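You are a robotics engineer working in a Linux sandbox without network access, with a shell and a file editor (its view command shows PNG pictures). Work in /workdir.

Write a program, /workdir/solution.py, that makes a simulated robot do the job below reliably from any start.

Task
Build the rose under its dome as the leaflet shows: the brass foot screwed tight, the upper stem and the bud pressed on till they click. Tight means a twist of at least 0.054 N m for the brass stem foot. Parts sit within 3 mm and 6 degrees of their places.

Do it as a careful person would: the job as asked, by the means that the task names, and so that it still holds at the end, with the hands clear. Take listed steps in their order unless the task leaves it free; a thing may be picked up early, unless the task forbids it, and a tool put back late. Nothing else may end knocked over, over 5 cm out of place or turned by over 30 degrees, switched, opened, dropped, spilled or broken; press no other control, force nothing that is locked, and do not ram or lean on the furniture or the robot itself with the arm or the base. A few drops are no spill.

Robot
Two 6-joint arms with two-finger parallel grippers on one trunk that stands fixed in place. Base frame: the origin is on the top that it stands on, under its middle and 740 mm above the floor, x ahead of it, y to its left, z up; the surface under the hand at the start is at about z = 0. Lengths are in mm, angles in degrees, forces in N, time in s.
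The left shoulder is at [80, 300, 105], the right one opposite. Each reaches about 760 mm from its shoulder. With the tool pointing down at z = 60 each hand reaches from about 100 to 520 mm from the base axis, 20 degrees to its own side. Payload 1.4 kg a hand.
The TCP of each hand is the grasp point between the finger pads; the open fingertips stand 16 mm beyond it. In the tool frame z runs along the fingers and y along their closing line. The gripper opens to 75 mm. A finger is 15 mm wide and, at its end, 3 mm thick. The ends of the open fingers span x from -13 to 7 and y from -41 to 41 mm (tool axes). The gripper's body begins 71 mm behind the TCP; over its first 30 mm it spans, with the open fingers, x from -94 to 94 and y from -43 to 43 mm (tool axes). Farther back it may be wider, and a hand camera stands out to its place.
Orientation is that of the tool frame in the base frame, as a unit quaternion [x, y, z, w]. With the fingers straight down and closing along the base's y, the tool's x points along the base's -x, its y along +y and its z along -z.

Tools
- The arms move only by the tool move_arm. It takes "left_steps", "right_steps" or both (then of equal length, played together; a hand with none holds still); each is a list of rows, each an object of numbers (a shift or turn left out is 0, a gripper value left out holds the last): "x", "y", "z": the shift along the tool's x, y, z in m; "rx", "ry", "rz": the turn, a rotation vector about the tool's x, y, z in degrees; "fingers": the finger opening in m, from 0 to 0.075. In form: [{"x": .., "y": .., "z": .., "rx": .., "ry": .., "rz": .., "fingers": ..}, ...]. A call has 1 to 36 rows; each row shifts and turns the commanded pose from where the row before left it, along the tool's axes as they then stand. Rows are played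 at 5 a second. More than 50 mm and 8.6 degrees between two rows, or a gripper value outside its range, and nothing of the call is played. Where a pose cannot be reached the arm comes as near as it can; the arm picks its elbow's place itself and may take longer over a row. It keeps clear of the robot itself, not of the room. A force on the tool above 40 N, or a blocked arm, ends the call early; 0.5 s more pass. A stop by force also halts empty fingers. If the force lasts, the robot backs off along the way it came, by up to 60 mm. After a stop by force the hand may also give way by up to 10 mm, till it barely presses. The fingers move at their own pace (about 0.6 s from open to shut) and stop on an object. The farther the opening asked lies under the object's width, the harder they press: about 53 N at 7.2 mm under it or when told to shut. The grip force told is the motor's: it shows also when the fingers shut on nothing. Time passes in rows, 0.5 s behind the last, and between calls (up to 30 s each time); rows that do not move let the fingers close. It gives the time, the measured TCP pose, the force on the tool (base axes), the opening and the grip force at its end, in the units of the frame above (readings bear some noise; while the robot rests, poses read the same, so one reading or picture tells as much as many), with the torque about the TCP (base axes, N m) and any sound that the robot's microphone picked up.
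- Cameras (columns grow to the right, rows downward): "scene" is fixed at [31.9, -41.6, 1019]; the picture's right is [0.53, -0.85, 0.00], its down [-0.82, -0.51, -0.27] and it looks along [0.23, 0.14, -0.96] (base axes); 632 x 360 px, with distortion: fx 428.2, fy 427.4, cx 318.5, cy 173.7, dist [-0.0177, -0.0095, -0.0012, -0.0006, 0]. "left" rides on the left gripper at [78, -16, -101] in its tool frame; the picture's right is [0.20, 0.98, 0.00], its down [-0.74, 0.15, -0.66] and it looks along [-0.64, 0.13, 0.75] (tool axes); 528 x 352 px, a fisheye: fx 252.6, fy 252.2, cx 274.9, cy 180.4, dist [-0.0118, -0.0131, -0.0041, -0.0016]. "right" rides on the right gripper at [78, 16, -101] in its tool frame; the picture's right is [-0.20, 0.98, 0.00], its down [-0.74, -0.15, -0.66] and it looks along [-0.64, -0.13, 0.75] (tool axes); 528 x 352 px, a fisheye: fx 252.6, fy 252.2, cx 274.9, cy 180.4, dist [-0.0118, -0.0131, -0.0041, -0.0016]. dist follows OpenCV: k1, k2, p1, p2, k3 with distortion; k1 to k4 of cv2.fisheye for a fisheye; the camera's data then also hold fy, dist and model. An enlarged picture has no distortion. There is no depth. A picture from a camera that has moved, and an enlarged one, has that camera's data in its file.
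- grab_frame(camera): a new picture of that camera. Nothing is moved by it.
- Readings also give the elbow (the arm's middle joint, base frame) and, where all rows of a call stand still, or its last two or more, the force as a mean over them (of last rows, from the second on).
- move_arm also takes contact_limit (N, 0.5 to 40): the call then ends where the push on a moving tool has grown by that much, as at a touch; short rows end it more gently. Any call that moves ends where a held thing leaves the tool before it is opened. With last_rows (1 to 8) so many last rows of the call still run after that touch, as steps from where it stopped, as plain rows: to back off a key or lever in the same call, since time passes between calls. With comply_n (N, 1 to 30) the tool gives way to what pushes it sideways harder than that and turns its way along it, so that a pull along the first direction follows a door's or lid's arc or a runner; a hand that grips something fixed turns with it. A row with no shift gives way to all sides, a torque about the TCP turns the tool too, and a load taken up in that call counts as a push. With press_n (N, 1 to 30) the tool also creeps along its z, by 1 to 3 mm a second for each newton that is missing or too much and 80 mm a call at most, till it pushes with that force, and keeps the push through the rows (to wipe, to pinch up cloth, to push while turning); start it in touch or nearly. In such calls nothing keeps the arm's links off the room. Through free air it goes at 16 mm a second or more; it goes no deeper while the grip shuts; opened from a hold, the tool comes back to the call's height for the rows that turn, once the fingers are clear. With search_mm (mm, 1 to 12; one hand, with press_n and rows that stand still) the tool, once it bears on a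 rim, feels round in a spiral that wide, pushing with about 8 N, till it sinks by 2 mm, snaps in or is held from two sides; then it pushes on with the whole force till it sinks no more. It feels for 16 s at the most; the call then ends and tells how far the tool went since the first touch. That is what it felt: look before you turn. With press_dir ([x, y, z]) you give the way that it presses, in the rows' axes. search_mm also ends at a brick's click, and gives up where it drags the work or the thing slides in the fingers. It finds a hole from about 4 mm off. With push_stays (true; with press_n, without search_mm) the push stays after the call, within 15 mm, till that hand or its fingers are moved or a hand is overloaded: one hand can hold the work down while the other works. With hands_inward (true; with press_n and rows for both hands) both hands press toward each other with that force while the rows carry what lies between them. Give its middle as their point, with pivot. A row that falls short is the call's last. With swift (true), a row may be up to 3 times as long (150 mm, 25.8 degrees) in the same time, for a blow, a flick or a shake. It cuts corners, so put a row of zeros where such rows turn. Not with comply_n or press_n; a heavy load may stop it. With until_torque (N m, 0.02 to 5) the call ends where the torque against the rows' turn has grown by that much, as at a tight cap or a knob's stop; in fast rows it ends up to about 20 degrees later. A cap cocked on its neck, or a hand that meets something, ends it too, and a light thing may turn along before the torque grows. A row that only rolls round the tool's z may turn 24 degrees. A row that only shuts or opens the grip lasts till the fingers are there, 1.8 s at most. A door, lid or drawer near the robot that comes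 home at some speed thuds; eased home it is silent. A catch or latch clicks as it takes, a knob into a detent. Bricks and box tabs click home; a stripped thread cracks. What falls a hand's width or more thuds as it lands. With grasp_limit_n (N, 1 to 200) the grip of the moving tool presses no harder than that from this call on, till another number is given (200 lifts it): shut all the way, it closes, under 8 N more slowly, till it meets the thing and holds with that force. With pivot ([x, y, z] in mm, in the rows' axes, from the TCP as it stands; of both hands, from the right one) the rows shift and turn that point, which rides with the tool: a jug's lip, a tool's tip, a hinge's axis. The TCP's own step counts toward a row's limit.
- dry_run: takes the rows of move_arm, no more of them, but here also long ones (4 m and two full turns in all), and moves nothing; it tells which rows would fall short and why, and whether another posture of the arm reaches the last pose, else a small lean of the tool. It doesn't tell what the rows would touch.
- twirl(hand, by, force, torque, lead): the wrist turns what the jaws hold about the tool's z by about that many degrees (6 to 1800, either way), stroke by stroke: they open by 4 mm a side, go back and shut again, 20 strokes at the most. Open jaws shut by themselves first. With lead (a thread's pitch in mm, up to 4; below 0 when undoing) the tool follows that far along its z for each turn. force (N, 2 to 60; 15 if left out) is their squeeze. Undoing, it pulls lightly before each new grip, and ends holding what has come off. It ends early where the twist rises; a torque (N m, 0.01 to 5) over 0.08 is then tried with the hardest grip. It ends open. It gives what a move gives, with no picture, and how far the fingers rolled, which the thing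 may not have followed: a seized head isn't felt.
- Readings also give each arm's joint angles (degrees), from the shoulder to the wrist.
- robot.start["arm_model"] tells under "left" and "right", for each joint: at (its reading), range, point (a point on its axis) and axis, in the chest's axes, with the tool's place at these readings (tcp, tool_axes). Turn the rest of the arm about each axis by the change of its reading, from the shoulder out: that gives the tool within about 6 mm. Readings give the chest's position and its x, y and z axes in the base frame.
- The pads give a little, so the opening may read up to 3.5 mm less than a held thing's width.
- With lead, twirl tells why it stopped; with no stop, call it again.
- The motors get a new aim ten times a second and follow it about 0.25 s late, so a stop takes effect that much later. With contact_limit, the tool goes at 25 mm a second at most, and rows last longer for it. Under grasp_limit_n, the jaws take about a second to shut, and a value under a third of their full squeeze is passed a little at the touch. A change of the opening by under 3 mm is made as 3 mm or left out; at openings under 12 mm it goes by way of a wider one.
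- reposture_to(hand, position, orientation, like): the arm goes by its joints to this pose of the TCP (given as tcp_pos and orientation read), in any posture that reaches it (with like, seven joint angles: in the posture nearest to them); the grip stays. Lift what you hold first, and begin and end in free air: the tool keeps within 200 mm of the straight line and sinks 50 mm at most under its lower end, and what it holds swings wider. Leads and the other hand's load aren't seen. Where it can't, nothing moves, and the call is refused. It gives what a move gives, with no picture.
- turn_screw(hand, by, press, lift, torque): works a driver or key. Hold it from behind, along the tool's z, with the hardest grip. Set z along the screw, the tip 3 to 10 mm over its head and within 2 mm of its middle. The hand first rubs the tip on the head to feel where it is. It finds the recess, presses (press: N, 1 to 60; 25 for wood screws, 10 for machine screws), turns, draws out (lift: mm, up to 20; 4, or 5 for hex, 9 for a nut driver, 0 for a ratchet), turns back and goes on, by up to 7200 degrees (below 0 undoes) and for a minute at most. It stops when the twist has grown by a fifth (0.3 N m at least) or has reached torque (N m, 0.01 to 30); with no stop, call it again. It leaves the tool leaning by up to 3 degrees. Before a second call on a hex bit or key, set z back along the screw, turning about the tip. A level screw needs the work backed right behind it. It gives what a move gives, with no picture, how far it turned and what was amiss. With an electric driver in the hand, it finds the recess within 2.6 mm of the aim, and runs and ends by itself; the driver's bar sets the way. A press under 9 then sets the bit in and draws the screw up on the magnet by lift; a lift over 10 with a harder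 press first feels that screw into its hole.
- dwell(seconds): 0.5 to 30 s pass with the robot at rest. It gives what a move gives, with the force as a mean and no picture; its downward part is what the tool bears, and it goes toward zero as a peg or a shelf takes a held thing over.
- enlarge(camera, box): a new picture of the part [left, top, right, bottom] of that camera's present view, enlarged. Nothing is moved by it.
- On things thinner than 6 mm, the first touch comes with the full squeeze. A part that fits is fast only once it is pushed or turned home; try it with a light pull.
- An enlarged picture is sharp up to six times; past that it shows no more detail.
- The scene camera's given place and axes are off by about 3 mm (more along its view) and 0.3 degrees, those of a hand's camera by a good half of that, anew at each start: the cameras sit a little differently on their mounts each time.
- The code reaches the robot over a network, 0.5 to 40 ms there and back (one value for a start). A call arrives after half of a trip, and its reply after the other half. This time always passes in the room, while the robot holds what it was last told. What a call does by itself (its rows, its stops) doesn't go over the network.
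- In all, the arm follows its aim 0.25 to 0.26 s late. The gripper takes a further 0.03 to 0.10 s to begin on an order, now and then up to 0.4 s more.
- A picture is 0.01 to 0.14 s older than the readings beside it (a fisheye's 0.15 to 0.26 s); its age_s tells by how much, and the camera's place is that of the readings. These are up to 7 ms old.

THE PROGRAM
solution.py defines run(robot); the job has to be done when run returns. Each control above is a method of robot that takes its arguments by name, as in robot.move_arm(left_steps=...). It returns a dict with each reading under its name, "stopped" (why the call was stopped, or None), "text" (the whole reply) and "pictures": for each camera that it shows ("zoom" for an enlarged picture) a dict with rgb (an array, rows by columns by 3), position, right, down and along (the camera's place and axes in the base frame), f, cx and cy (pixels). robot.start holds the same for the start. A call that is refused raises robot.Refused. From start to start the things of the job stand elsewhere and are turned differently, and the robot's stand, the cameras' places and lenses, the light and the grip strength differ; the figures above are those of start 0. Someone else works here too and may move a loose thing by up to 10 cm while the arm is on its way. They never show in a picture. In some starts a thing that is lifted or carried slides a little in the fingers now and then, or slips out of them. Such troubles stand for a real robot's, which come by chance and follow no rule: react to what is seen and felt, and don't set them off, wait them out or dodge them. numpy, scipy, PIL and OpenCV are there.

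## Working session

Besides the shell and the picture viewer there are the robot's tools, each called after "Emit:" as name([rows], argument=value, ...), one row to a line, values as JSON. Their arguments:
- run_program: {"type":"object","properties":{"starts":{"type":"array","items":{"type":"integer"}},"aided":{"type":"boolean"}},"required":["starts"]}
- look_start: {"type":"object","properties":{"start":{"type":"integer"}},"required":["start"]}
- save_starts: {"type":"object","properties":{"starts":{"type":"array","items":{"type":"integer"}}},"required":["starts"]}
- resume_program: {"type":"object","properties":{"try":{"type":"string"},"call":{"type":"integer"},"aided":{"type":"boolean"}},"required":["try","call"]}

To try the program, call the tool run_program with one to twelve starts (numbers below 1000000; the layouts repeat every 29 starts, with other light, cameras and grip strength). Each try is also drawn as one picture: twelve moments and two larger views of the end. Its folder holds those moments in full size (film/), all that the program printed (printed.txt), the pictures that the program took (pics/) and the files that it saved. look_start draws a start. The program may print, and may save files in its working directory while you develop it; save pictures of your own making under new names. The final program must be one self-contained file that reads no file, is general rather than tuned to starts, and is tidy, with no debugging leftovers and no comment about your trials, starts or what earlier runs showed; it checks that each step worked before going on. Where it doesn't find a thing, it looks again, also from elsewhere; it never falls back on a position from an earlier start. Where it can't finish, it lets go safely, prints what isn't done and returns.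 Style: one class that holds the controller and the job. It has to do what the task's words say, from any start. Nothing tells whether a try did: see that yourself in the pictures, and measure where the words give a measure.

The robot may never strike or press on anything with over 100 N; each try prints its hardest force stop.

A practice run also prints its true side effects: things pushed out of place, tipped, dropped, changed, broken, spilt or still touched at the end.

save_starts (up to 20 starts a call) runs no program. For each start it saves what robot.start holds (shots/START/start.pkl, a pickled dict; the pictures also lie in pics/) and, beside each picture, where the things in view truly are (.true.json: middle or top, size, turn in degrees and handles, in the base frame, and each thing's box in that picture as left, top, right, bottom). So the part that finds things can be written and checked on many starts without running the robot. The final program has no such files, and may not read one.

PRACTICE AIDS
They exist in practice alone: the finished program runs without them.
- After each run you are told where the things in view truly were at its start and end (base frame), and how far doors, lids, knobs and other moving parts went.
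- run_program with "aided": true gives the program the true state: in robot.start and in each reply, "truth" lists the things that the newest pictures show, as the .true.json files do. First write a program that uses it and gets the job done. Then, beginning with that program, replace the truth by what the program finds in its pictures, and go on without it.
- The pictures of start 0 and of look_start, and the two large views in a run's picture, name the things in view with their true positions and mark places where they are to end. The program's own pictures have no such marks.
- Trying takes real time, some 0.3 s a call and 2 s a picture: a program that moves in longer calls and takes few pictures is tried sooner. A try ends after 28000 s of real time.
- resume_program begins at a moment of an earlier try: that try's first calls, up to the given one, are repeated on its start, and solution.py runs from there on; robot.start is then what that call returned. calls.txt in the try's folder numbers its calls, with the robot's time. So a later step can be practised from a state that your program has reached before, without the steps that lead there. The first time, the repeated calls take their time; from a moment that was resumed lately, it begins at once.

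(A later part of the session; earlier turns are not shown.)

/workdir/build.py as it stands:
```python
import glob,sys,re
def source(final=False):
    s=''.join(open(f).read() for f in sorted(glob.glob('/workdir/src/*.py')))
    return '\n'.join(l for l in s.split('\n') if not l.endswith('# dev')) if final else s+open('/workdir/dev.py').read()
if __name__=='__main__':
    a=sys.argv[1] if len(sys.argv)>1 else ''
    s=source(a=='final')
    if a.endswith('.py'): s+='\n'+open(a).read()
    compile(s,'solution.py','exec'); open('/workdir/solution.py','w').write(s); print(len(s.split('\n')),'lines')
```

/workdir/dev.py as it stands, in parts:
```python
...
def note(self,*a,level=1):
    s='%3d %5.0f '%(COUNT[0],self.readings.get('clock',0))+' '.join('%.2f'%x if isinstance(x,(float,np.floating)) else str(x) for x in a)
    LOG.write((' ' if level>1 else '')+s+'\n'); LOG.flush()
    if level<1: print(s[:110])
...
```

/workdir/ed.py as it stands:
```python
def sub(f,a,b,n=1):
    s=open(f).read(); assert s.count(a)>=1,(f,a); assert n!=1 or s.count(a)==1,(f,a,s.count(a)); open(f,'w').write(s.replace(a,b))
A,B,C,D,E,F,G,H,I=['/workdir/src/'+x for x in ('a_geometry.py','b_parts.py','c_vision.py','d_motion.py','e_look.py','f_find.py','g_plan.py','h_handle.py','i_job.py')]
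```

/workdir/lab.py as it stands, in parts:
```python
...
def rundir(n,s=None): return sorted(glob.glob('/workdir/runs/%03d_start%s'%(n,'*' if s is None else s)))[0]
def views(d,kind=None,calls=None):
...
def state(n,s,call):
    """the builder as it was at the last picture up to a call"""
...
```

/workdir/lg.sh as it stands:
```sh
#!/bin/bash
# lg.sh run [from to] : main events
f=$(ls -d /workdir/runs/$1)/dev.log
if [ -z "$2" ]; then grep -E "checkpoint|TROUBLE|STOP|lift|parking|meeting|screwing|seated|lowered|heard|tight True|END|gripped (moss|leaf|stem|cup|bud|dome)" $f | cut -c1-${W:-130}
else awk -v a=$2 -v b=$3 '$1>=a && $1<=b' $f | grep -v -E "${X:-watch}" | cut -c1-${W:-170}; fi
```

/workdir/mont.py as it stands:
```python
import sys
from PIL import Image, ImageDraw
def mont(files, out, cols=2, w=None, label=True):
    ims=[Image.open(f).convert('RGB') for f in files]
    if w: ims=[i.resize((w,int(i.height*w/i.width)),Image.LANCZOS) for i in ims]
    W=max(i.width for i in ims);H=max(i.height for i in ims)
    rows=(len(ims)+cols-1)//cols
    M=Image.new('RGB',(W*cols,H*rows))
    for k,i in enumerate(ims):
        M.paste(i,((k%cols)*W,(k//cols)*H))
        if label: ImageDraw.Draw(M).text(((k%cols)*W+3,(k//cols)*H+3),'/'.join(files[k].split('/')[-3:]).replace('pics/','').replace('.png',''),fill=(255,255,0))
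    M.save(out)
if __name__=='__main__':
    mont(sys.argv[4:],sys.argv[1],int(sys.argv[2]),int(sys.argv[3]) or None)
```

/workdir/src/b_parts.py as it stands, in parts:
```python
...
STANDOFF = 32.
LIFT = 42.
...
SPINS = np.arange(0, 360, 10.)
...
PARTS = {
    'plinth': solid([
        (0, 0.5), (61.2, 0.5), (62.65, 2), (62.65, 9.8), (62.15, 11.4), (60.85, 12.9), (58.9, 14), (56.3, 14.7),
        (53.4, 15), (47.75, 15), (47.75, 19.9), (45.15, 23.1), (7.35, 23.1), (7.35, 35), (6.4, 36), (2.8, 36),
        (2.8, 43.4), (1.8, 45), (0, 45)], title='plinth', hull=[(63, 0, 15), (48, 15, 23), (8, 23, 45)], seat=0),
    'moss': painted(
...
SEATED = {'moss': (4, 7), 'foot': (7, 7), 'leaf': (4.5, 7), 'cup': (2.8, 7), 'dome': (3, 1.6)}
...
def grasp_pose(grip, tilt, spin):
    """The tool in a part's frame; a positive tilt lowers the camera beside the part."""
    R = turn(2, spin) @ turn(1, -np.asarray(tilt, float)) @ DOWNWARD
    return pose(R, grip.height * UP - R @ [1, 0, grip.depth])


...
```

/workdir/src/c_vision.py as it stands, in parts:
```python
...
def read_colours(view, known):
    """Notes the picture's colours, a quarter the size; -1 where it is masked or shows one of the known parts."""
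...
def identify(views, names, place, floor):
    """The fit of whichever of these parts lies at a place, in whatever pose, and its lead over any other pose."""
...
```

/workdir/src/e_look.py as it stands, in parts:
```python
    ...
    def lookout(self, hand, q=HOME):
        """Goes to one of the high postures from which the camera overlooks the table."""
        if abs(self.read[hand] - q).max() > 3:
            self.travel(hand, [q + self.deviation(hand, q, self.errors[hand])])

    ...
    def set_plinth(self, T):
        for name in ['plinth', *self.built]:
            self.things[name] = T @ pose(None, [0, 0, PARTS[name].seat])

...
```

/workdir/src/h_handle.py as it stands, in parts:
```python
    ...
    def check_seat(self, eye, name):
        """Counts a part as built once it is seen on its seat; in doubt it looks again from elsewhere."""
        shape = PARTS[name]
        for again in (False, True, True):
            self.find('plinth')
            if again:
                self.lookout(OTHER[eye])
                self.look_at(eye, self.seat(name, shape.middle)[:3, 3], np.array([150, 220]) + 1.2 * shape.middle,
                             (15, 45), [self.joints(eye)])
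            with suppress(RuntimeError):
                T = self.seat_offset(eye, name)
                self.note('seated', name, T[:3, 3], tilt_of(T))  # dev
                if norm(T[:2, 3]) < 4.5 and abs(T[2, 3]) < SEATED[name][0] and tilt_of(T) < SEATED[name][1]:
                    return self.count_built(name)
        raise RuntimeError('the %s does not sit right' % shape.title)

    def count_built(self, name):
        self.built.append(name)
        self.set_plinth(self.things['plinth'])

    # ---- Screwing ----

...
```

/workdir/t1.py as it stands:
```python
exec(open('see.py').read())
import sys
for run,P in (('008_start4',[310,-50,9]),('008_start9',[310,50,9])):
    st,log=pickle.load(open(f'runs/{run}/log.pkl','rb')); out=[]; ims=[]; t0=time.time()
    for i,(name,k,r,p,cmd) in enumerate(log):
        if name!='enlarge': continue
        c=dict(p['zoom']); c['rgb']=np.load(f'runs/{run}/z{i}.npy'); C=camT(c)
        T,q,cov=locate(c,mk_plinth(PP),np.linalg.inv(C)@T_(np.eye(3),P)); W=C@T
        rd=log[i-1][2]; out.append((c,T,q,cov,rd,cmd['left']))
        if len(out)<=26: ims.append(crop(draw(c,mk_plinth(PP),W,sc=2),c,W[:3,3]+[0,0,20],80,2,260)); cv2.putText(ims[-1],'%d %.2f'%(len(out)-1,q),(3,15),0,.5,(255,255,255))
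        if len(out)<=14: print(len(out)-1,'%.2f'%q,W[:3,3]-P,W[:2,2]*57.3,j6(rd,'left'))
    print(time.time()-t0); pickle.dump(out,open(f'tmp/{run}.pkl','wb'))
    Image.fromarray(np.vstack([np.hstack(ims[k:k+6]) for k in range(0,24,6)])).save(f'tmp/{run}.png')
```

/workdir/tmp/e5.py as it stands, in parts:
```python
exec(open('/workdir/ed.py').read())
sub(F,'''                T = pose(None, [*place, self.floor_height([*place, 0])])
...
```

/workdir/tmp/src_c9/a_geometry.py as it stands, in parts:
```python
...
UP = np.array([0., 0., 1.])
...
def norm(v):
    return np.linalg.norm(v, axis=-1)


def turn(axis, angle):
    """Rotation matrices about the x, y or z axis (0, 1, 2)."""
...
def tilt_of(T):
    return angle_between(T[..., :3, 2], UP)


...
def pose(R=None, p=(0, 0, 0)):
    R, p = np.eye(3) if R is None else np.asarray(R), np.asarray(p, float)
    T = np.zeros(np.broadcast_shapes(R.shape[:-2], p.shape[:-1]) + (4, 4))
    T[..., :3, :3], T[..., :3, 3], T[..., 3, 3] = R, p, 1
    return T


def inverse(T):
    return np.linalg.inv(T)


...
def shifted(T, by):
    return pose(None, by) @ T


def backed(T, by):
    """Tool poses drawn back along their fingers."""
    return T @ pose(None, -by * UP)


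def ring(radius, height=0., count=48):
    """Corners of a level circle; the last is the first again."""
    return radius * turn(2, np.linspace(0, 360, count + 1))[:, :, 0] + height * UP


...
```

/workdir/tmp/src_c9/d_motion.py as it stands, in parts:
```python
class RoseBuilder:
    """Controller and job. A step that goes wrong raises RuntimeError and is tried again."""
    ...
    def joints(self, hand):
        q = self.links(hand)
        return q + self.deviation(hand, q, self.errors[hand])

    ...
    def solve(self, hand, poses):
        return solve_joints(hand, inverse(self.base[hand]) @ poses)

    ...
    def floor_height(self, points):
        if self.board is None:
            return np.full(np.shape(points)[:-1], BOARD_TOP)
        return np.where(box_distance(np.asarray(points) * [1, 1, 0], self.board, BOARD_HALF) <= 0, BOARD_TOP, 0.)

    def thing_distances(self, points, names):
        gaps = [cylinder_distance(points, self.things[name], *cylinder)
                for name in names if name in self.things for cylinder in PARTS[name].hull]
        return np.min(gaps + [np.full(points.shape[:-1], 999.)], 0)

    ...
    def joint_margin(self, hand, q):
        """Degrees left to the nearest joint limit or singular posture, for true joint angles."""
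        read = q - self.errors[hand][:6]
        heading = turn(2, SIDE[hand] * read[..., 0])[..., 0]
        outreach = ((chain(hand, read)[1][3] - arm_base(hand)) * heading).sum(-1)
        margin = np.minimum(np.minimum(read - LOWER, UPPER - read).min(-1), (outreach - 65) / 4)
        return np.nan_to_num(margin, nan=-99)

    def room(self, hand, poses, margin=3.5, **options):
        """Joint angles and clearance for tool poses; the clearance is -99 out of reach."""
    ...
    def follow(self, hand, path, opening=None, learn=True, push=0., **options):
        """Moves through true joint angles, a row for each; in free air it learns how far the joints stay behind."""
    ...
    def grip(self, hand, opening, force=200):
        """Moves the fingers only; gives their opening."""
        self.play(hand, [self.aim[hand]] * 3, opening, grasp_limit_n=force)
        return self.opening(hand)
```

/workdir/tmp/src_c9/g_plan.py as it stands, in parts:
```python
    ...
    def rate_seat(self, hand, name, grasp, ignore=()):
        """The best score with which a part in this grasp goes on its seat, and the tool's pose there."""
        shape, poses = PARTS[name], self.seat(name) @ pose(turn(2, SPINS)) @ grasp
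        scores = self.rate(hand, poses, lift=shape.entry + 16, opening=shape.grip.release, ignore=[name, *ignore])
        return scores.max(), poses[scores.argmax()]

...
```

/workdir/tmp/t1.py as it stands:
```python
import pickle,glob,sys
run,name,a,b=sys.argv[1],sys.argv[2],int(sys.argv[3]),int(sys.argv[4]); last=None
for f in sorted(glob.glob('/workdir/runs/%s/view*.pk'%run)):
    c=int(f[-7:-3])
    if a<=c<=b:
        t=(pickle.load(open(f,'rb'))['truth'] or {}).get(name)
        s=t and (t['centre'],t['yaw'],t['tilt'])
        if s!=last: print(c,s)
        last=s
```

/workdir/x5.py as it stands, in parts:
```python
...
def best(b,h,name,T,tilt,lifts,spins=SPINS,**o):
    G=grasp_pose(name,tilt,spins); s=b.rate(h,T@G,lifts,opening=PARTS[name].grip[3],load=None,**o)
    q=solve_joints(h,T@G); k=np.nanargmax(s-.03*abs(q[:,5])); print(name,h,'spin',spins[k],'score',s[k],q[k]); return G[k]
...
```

```bash
cd /workdir && X='down|watch|TEXT|base|load' W=150 bash lg.sh 047_start30 1049 1162 | head -40
```

```text
1054  2207 measure dome left q 0.68 like 0.00 shown 1.00 [310.89 -57.24  29.85] tilt 4.54 shift [-1.27  6.9   5.55] turn 4.60
1054  2207 seated dome [-1.28  6.9   5.77] 4.60
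1066  2233 measure dome left q 0.63 like 0.00 shown 0.94 [313.58 -59.09  25.81] tilt 2.14 shift [0.45 1.96 0.29] turn 2.50
1066  2233 seated dome [0.45 1.96 4.28] 2.50
1082  2259 measure dome left q 0.56 like 0.00 shown 1.00 [309.56 -60.94  26.71] tilt 2.22 shift [-0.7   3.96  0.81] turn 2.10
1082  2259 seated dome [-0.7   3.96  0.82] 2.10
1082  2259 TROUBLE the dome does not sit right
1084  2259 dome 0.78 dome left q 0.62 like 0.00 shown 1.00 [309.36 -59.31  29.77] tilt 3.84 shift [-0.9   5.59  3.87] turn 3.66
1084  2259 lift dome right tilt 53 score 29.06 direct True
1096  2285 measure dome right q 0.58 like 0.00 shown 0.68 [310.25 -57.17  28.77] tilt 4.78 shift [ 0.89  2.15 -1.01] turn 0.99
1098  2289 measure dome right q 0.56 like 0.00 shown 0.67 [310.3  -57.75  28.69] tilt 4.71 shift [ 0.05 -0.58 -0.08] turn 0.11
1106  2307 gripped dome right 23.00 miss [-0.72  0.32 -1.06]
1111  2316 offset dome [-4.86  1.91 42.12] 5.42
1120  2334 offset dome [-1.18 -1.14 48.44] 0.59
1122  2334 offset dome [-1.21 -1.17 48.34] 0.59
1133  2359 offset dome [-2.54 -0.87 12.8 ] 0.39
1141  2374 offset dome [-0.34 -0.41 13.62] 0.22
1148  2393 lowered dome 1.37
1154  2402 measure dome left q 0.62 like 0.00 shown 0.97 [308.87 -62.26  26.24] tilt 0.25 shift [-0.22  2.63 -0.2 ] turn 0.18
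1154  2402 seated dome [-0.22  2.63  1.43] 0.18
1162  2424 END ['moss', 'foot', 'leaf', 'stem', 'cup', 'bud', 'dome']
```

```bash
cd /workdir && grep -l "slipped" runs/*/dev.log; cat > tmp/e6.py <<'E'
exec(open('/workdir/ed.py').read())
sub(H,'''        """Counts a part as built once it is seen on its seat; in doubt it looks again from elsewhere."""
        shape = PARTS[name]
''','''        """Counts a part as built once it is seen on its seat, the dome from two sides; in doubt it looks again."""
        shape, needed = PARTS[name], 1 + (name == 'dome')
''')
sub(H,'''                if norm(T[:2, 3]) < 4.5 and abs(T[2, 3]) < SEATED[name][0] and tilt_of(T) < SEATED[name][1]:
                    return self.count_built(name)
''','''                needed -= norm(T[:2, 3]) < 4.5 and abs(T[2, 3]) < SEATED[name][0] and tilt_of(T) < SEATED[name][1]
            if not needed:
                self.built.append(name)
                return self.set_plinth(self.things['plinth'])
''')
sub(H,'''    def count_built(self, name):
        self.built.append(name)
        self.set_plinth(self.things['plinth'])

''','')
E
python tmp/e6.py; cat > x22.py <<'E'
# stress test: wrong plinth belief at several stages, and practice drops
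def corrupt(b):
    T=b.things['plinth']; best=None
    for a in range(0,360,20):
        by=75*turn(2,a)[:,0]; p=T[:3,3]+by
        if b.floor_height(p+ring(63)).min()<9: continue
        g=b.thing_distances(p+10*UP,set(b.things)-{'plinth',*b.built})
        if best is None or g>best[0]: best=(g,by)
    b.set_plinth(shifted(T,best[1])); b.note('CORRUPT',best[1],best[0],level=0)
DONE=set(); ODD=[0]
_ml=RoseBuilder.mount_load
def mount_load(self,hand,spun):
    n=self.held[hand].name
    if n in (('foot','stem','dome') if ODD[0] else ('moss','cup')) and n not in DONE:
        DONE.add(n); corrupt(self); spun=self.rate_seat(hand,n,inverse(self.held[hand].pose))[1]
    elif n in (('moss','cup') if ODD[0] else ('foot','leaf','stem','bud')) and n not in DONE:
        DONE.add(n); self.note('DROP',n,level=0); q=self.joints(hand)
        self.follow(hand,np.linspace(q,q+[3,-2,0,0,0,0],6)[1:],70,learn=False); self.grip(hand,0,20)
    return _ml(self,hand,spun)
RoseBuilder.mount_load=mount_load
_sc=RoseBuilder.screw
def screw(self):
    if 'screw' not in DONE and not ODD[0]: DONE.add('screw'); self.lookout('left'); self.lookout('right'); corrupt(self)
    return _sc(self)
RoseBuilder.screw=screw
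def run(robot):
    ODD[0]=int(os.getcwd().split('start')[-1])%2
    RoseBuilder(robot).run()
E
python build.py x22.py
```

```text
runs/043_start36/dev.log
2245 lines
```

Emit:
run_program(starts=[33,36], aided=true)

```text
start 33: the program ran to its end; ended at 2223 s after 1045 calls; force stops 0; side effects: none; picture: runs/048_start33/film.png
truly, at the start (base frame, mm): round plinth middle [310.0, -50.0, 32.0], turned -90.0 degrees; moss ring middle [265.0, 85.0, 15.0], turned -90.0 degrees; leaf trio middle [304.0, 196.0, 16.0], turned -71.0 degrees; petal cup middle [397.0, 73.0, 23.0], turned -45.0 degrees; clear dome middle [412.0, -185.0, 100.0], turned -90.0 degrees; brass stem foot middle [291.0, -136.0, 16.0], turned 97.0 degrees; inner bud middle [474.0, 150.0, 29.0], turned 80.0 degrees; rose dome leaflet middle [597.0, -123.0, 133.0], turned -92.0 degrees; rose dome board middle [340.0, -50.0, 9.0], turned -90.0 degrees; kraft stock box middle [688.0, 304.0, 23.0], turned -88.0 degrees; kraft stock box middle [688.0, 396.0, 23.0], turned -94.0 degrees
truly, at the end (base frame, mm): round plinth middle [311.0, -50.0, 32.0], turned -91.0 degrees; moss ring middle [311.0, -51.0, 38.0], turned -167.0 degrees; leaf trio middle [307.0, -58.0, 88.0], turned -113.0 degrees; petal cup middle [310.0, -50.0, 133.0], turned -29.0 degrees; clear dome middle [312.0, -51.0, 115.0], turned -67.0 degrees; brass stem foot middle [311.0, -50.0, 73.0], turned -120.0 degrees; upper stem middle [311.0, -50.0, 114.0], turned 46.0 degrees; inner bud middle [311.0, -50.0, 147.0], turned 60.0 degrees; rose dome board middle [340.0, -50.0, 9.0], turned -90.0 degrees; rose dome leaflet middle [597.0, -123.0, 133.0], turned -92.0 degrees
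183   457 DROP moss
185   465 TROUBLE the moss ring has slipped out of the fingers
364   824 CORRUPT [-37.5   64.95   0.  ] 106.33
369   829 TROUBLE the plinth has been moved
731  1602 CORRUPT [-37.5   64.95   0.  ] 109.27
736  1607 TROUBLE the plinth has been moved
798  1730 DROP cup
800  1739 TROUBLE the petal cup has slipped out of the fingers
958  2052 CORRUPT [75.  0.  0.] 999.00
961  2052 TROUBLE the plinth has been moved
1045  2223 END ['moss', 'foot', 'leaf', 'stem', 'cup', 'bud', 'dome']

start 36: the program ran to its end; ended at 1629 s after 730 calls; force stops 0; side effects: none; picture: runs/048_start36/film.png
truly, at the start (base frame, mm): round plinth middle [310.0, -50.0, 32.0], turned -90.0 degrees; moss ring middle [265.0, 85.0, 15.0], turned -90.0 degrees; leaf trio middle [485.0, 159.0, 8.0], turned -87.0 degrees; petal cup middle [361.0, 61.0, 23.0], turned -176.0 degrees; clear dome middle [345.0, -199.0, 100.0], turned 18.0 degrees; brass stem foot middle [406.0, -16.0, 16.0], turned -67.0 degrees; upper stem middle [177.0, -176.0, 8.0], turned -65.0 degrees; inner bud middle [381.0, 254.0, 29.0], turned 97.0 degrees; rose dome board middle [340.0, -50.0, 9.0], turned -90.0 degrees; rose dome leaflet middle [621.0, -85.0, 133.0], turned -90.0 degrees; kraft stock box middle [688.0, 304.0, 23.0], turned -88.0 degrees; kraft stock box middle [688.0, 396.0, 23.0], turned -94.0 degrees; kraft stock box middle [688.0, 488.0, 23.0], turned -87.0 degrees
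truly, at the end (base frame, mm): round plinth middle [310.0, -51.0, 32.0], turned -101.0 degrees; moss ring middle [310.0, -51.0, 38.0], turned 139.0 degrees; leaf trio middle [485.0, 157.0, 8.0], turned -94.0 degrees; petal cup middle [361.0, 61.0, 23.0], turned -176.0 degrees; clear dome middle [345.0, -199.0, 100.0], turned 18.0 degrees; brass stem foot middle [310.0, -51.0, 73.0], turned 108.0 degrees; upper stem middle [177.0, -176.0, 8.0], turned -65.0 degrees; inner bud middle [381.0, 254.0, 29.0], turned 97.0 degrees; rose dome board middle [340.0, -50.0, 9.0], turned -90.0 degrees
195   470 CORRUPT [-37.5   64.95   0.  ] 69.96
203   479 TROUBLE the plinth is not where it was
362   808 DROP foot
364   817 TROUBLE the brass foot has slipped out of the fingers
408   908 TROUBLE the brass foot has slipped out of the fingers
568  1259 CORRUPT [75.  0.  0.] 84.90
574  1268 TROUBLE the plinth has been moved
720  1600 DROP leaf
722  1608 TROUBLE the leaf trio has slipped out of the fingers
729  1621 TROUBLE the leaf trio cannot be reached
729  1621 TROUBLE the leaf trio cannot be reached
729  1621 TROUBLE the leaf trio cannot be reached
729  1621 TROUBLE the leaf trio cannot be reached
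729  1621 TROUBLE the leaf trio cannot be reached
729  1621 TROUBLE the leaf trio cannot be reached
729  1621 TROUBLE the leaf trio cannot be reached
729  1621 TROUBLE the leaf trio cannot be reached
729  1621 TROUBLE the leaf trio cannot be reached
Stopped, because the leaf trio cannot be reached. Not done: leaf trio, upper stem, petal cup, bud, dome.
730  1629 END ['moss', 'foot']
```

```bash
cd /workdir && X='down|watch|base|TROUBLE the leaf trio cannot' W=160 bash lg.sh 048_start36 690 730 | head -40; echo; X='down|watch|base' W=200 bash lg.sh 048_start36 385 412 | head -30; grep "inspect leaf" runs/048_start36/dev.log | cut -c1-150; python tmp/t1.py 048_start36 leaf 0 730; python mont.py tmp/m1.png 4 480 $(ls runs/048_start36/v*leaf*.jpg | tail -8)
```

```text
690  1538   turn 442.00 0.17 0.07 17.70
691  1540   turn 424.00 0.10 0.07 17.90
692  1543   turn 406.00 0.16 0.07 16.90
693  1546   turn 388.00 0.23 0.07 17.60
694  1548   turn 385.00 0.25 0.07 17.70
699  1552 measure foot right q 0.64 like 0.90 shown 1.00 [311.43 -52.38  44.63] tilt 0.46 shift [ 0.54  0.19 -0.28] turn 0.70
699  1552 stroke 9 height -0.28 tight True 0.10
700  1557 checkpoint leaf 700
707  1571 lift leaf left tilt 36 score -3.38 direct False
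710  1579 measure leaf left q 0.40 like 0.94 shown 0.86 [479.48 167.01   4.51] tilt 29.68 shift [-1.21 -1.49  0.67] turn 0.28
712  1582 measure leaf left q 0.40 like 0.93 shown 0.72 [479.1  166.2    4.01] tilt 29.57 shift [-0.38 -0.81 -0.5 ] turn 0.19
718  1596 gripped leaf left 13.10 miss [-1.41  0.12 -0.1 ]
720  1600 load leaf left q 0.30 like 0.79 shown 0.35 [482.31 163.4   50.1 ] tilt 29.16 shift [ 2.01 -1.62 -0.25] turn 0.72
720  1600 DROP leaf
722  1608 TROUBLE the leaf trio has slipped out of the fingers
725  1611 blob [480. 166.] 0.60
727  1614 lead leaf 1.43 1
729  1621 lead leaf 1.27 2
729  1621 inspect leaf left q 0.58 like 0.89 shown 1.00 [482.13 165.44   1.46] tilt 17.94 shift [  2.13  -0.56 -10.54] turn 17.94
729  1621 inspect leaf left q 0.58 like 0.89 shown 1.00 [482.13 165.44   1.46] tilt 17.94 shift [  2.13  -0.56 -10.54] turn 17.94
730  1629 END ['moss', 'foot']

398   887 measure foot right q 0.71 like 0.85 shown 1.00 [254.86  58.59  18.23] tilt 97.22 shift [ 0.3   1.68 -1.13] turn 0.52
400   890 measure foot right q 0.70 like 0.90 shown 1.00 [254.83  58.5   18.48] tilt 96.95 shift [-0.04 -0.1   0.25] turn 0.29
406   904 gripped foot right 17.20 miss [-0.01 -0.04  0.24]
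407   907 STOP right stopped in row 10 (right hand): the held thing left the tool; the commanded pose is now the measured one [ 64.66  36.2   69.28  70.29  93.38 -19.11] aim [ 64.4   35.04  66.23  73.
408   908 TROUBLE the brass foot has slipped out of the fingers
409   908 blob [238.  52.] 0.27
139   354 inspect leaf left q 0.65 like 0.85 shown 1.00 [480.69 168.5    3.84] tilt 29.40 shift [-1.31 -1.5  -8.16] turn 29.40
139   354 inspect leaf left q 0.65 like 0.85 shown 1.00 [480.69 168.5    3.84] tilt 29.40 shift [-1.31 -1.5  -8.16] turn 29.40
729  1621 inspect leaf left q 0.58 like 0.89 shown 1.00 [482.13 165.44   1.46] tilt 17.94 shift [  2.13  -0.56 -10.54] turn 17.94
729  1621 inspect leaf left q 0.58 like 0.89 shown 1.00 [482.13 165.44   1.46] tilt 17.94 shift [  2.13  -0.56 -10.54] turn 17.94
10 ([485.0, 159.0, 8.0], -87.0, 29)
720 ([486.0, 156.0, 54.0], -96.0, 29)
725 ([485.0, 157.0, 8.0], -94.0, 17)
```

View /workdir/tmp/m1.png

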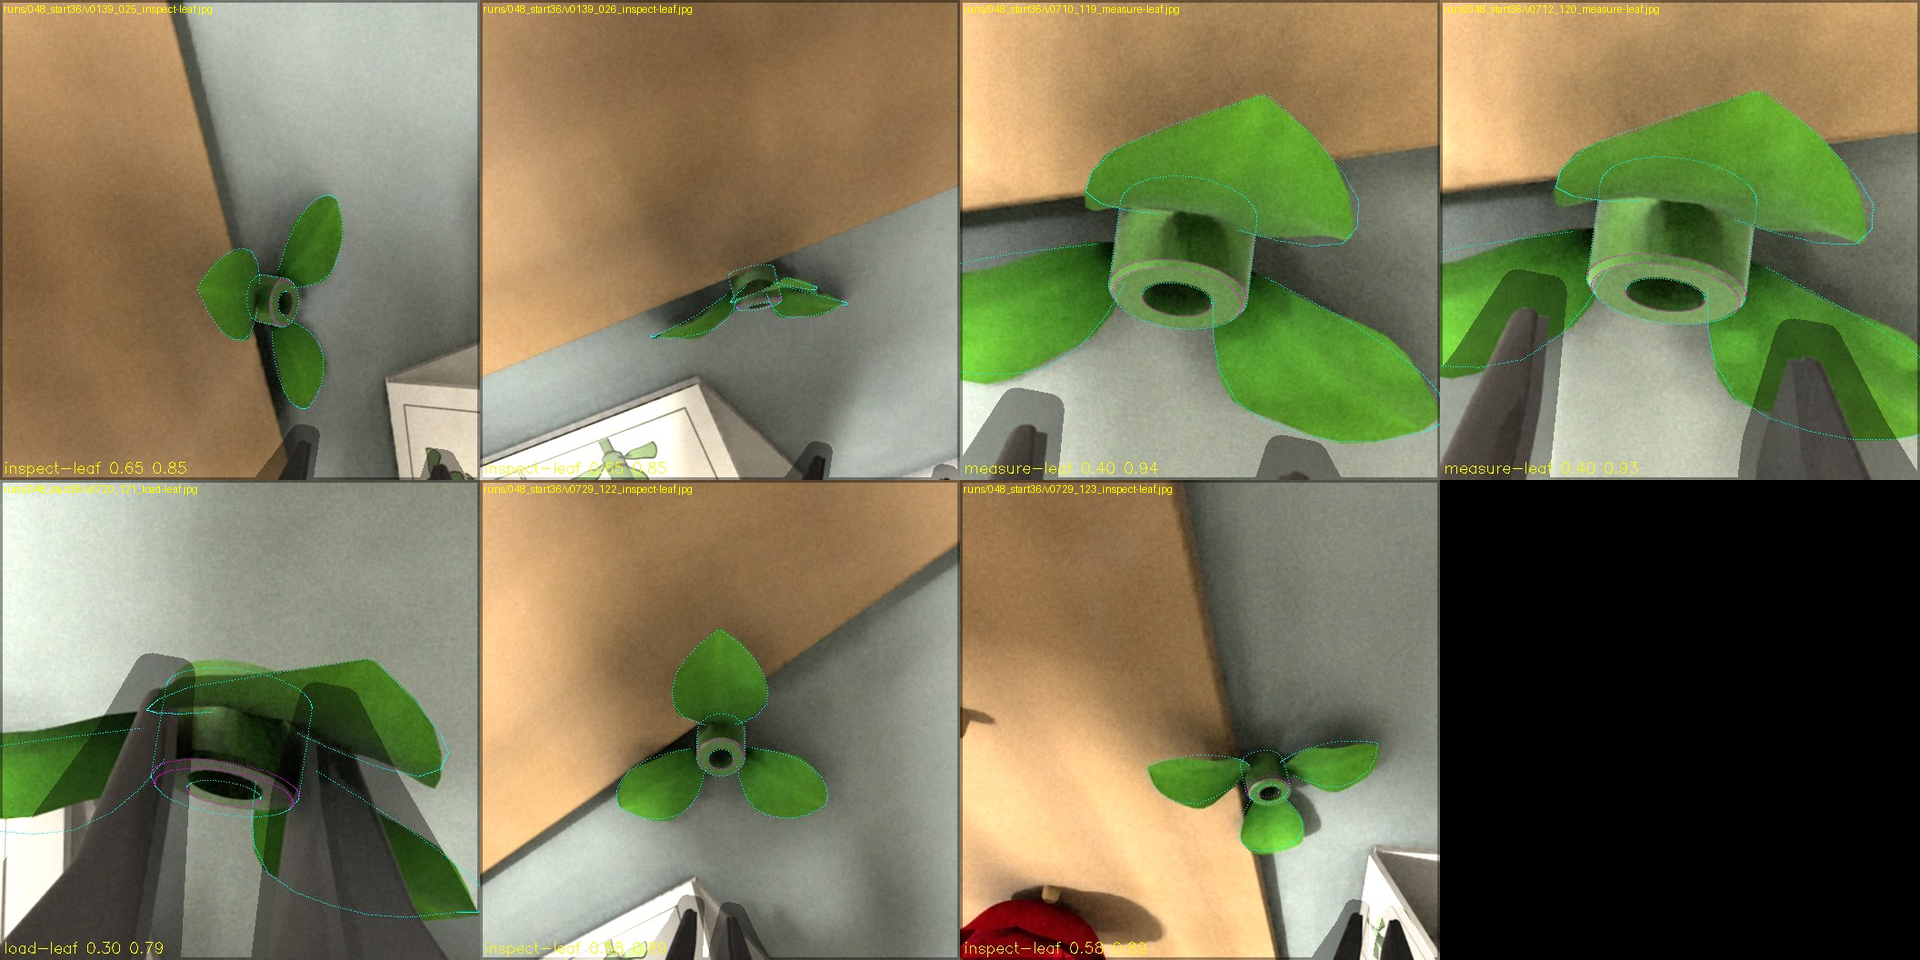

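```bash
cd /workdir && cat > tmp/p1.py <<'E'
exec(open('/workdir/lab.py').read())
b=state(48,36,729); b.held={'left':None,'right':None}
T0=pose(None,[0,0,0]); 
v=views(rundir(48,36),'zoom',[727,729]); 
for w in v: read_colours(w,{})
f,lead=identify(v,['leaf'],np.array([480,166,0.]),b.floor_height); T=f.pose; b.things['leaf']=T; pickle.dump(T,open('/workdir/tmp/leafT.pk','wb'))
print(T, b.leaflet[:3,3], {n:U[:3,3].round() for n,U in b.things.items()})
g=PARTS['leaf'].grip
for tilt in (-24,-12,0,6,12,24,36,48,60):
    row=[]
    for spin in SPINS[::6]:
        P=(T@grasp_pose(g,tilt,spin))[None]; out=[]
        for way in (P,backed(P,STANDOFF),shifted(P,LIFT*UP)):
            q,gap=b.room('left',way,margin=-99,guided=True,both=False,load=None,opening=g.opening,ignore=['leaf']) if np.isfinite(b.solve('left',way)).all() else (b.solve('left',way),[-99])
            out.append((gap[0],b.joint_margin('left',q)[0]))
        out=np.array(out); row.append('g%4.0f m%4.0f'%tuple(out.min(0)))
    print('%4d'%tilt,' | '.join(row))
E
python tmp/p1.py
```

```text
[[  0.87  -0.41   0.28 482.13]
 [  0.46   0.88  -0.14 165.44]
 [ -0.19   0.24   0.95   1.46]
 [  0.     0.     0.     1.  ]] [629.07 -86.68 111.39] {'dome': array([ 347., -198.,   10.]), 'cup': array([361.,  60.,   9.]), 'bud': array([380., 254.,   9.]), 'stem': array([ 161., -192.,    7.]), 'plinth': array([311., -53.,   9.]), 'moss': array([311., -53.,  32.]), 'foot': array([311., -52.,  45.]), 'leaf': array([482., 165.,   1.])}
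 -24 g -99 m -99 | g  -8 m  -9 | g -21 m -46 | g  -0 m  -5 | g -99 m -99 | g -99 m -99
 -12 g -99 m -99 | g -99 m -99 | g -21 m -47 | g   6 m  -7 | g -99 m -99 | g -99 m -99
   0 g -99 m -99 | g -99 m -99 | g -59 m -49 | g  18 m -17 | g -99 m -99 | g -99 m -99
   6 g -99 m -99 | g -99 m -99 | g -99 m -99 | g -99 m -99 | g -99 m -99 | g -99 m -99
  12 g -99 m -99 | g -99 m -99 | g -99 m -99 | g -99 m -99 | g -99 m -99 | g -99 m -99
  24 g  -2 m   5 | g -99 m -99 | g -99 m -99 | g -99 m -99 | g -99 m -99 | g -21 m  15
  36 g  -5 m  22 | g -99 m -99 | g -99 m -99 | g -99 m -99 | g -14 m -14 | g -21 m  35
  48 g  -9 m  38 | g -99 m -99 | g -99 m -99 | g -99 m -99 | g -20 m  -8 | g -13 m  55
  60 g -44 m  33 | g -99 m -99 | g -99 m -99 | g -99 m -99 | g -23 m  -7 | g -10 m  38
```

```bash
cd /workdir; ls; wc -l src/*; cat build.py
```

```text
base.py
build.py
dev.py
ed.py
exp.py
fit.py
ins.py
lab.py
lg.sh
mont.py
off.py
pics
runs
see.py
shots
solution.py
src
start0
t1.py
t2.py
t3.py
t4.py
t5.py
t6.py
tmp
views.py
vis.py
x1.py
x10.py
x11.py
x12.py
x2.py
x20.py
x21.py
x22.py
x3.py
x4.py
x5.py
x6.py
x7.py
x8.py
x9.py
xl.py
   267 src/a_geometry.py
   148 src/b_parts.py
   386 src/c_vision.py
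   379 src/d_motion.py
   266 src/e_look.py
   170 src/f_find.py
   129 src/g_plan.py
   286 src/h_handle.py
   110 src/i_job.py
  2141 total
import glob,sys,re
def source(final=False):
    s=''.join(open(f).read() for f in sorted(glob.glob('/workdir/src/*.py')))
    return '\n'.join(l for l in s.split('\n') if not l.endswith('# dev')) if final else s+open('/workdir/dev.py').read()
if __name__=='__main__':
    a=sys.argv[1] if len(sys.argv)>1 else ''
    s=source(a=='final')
    if a.endswith('.py'): s+='\n'+open(a).read()
    compile(s,'solution.py','exec'); open('/workdir/solution.py','w').write(s); print(len(s.split('\n')),'lines')
```

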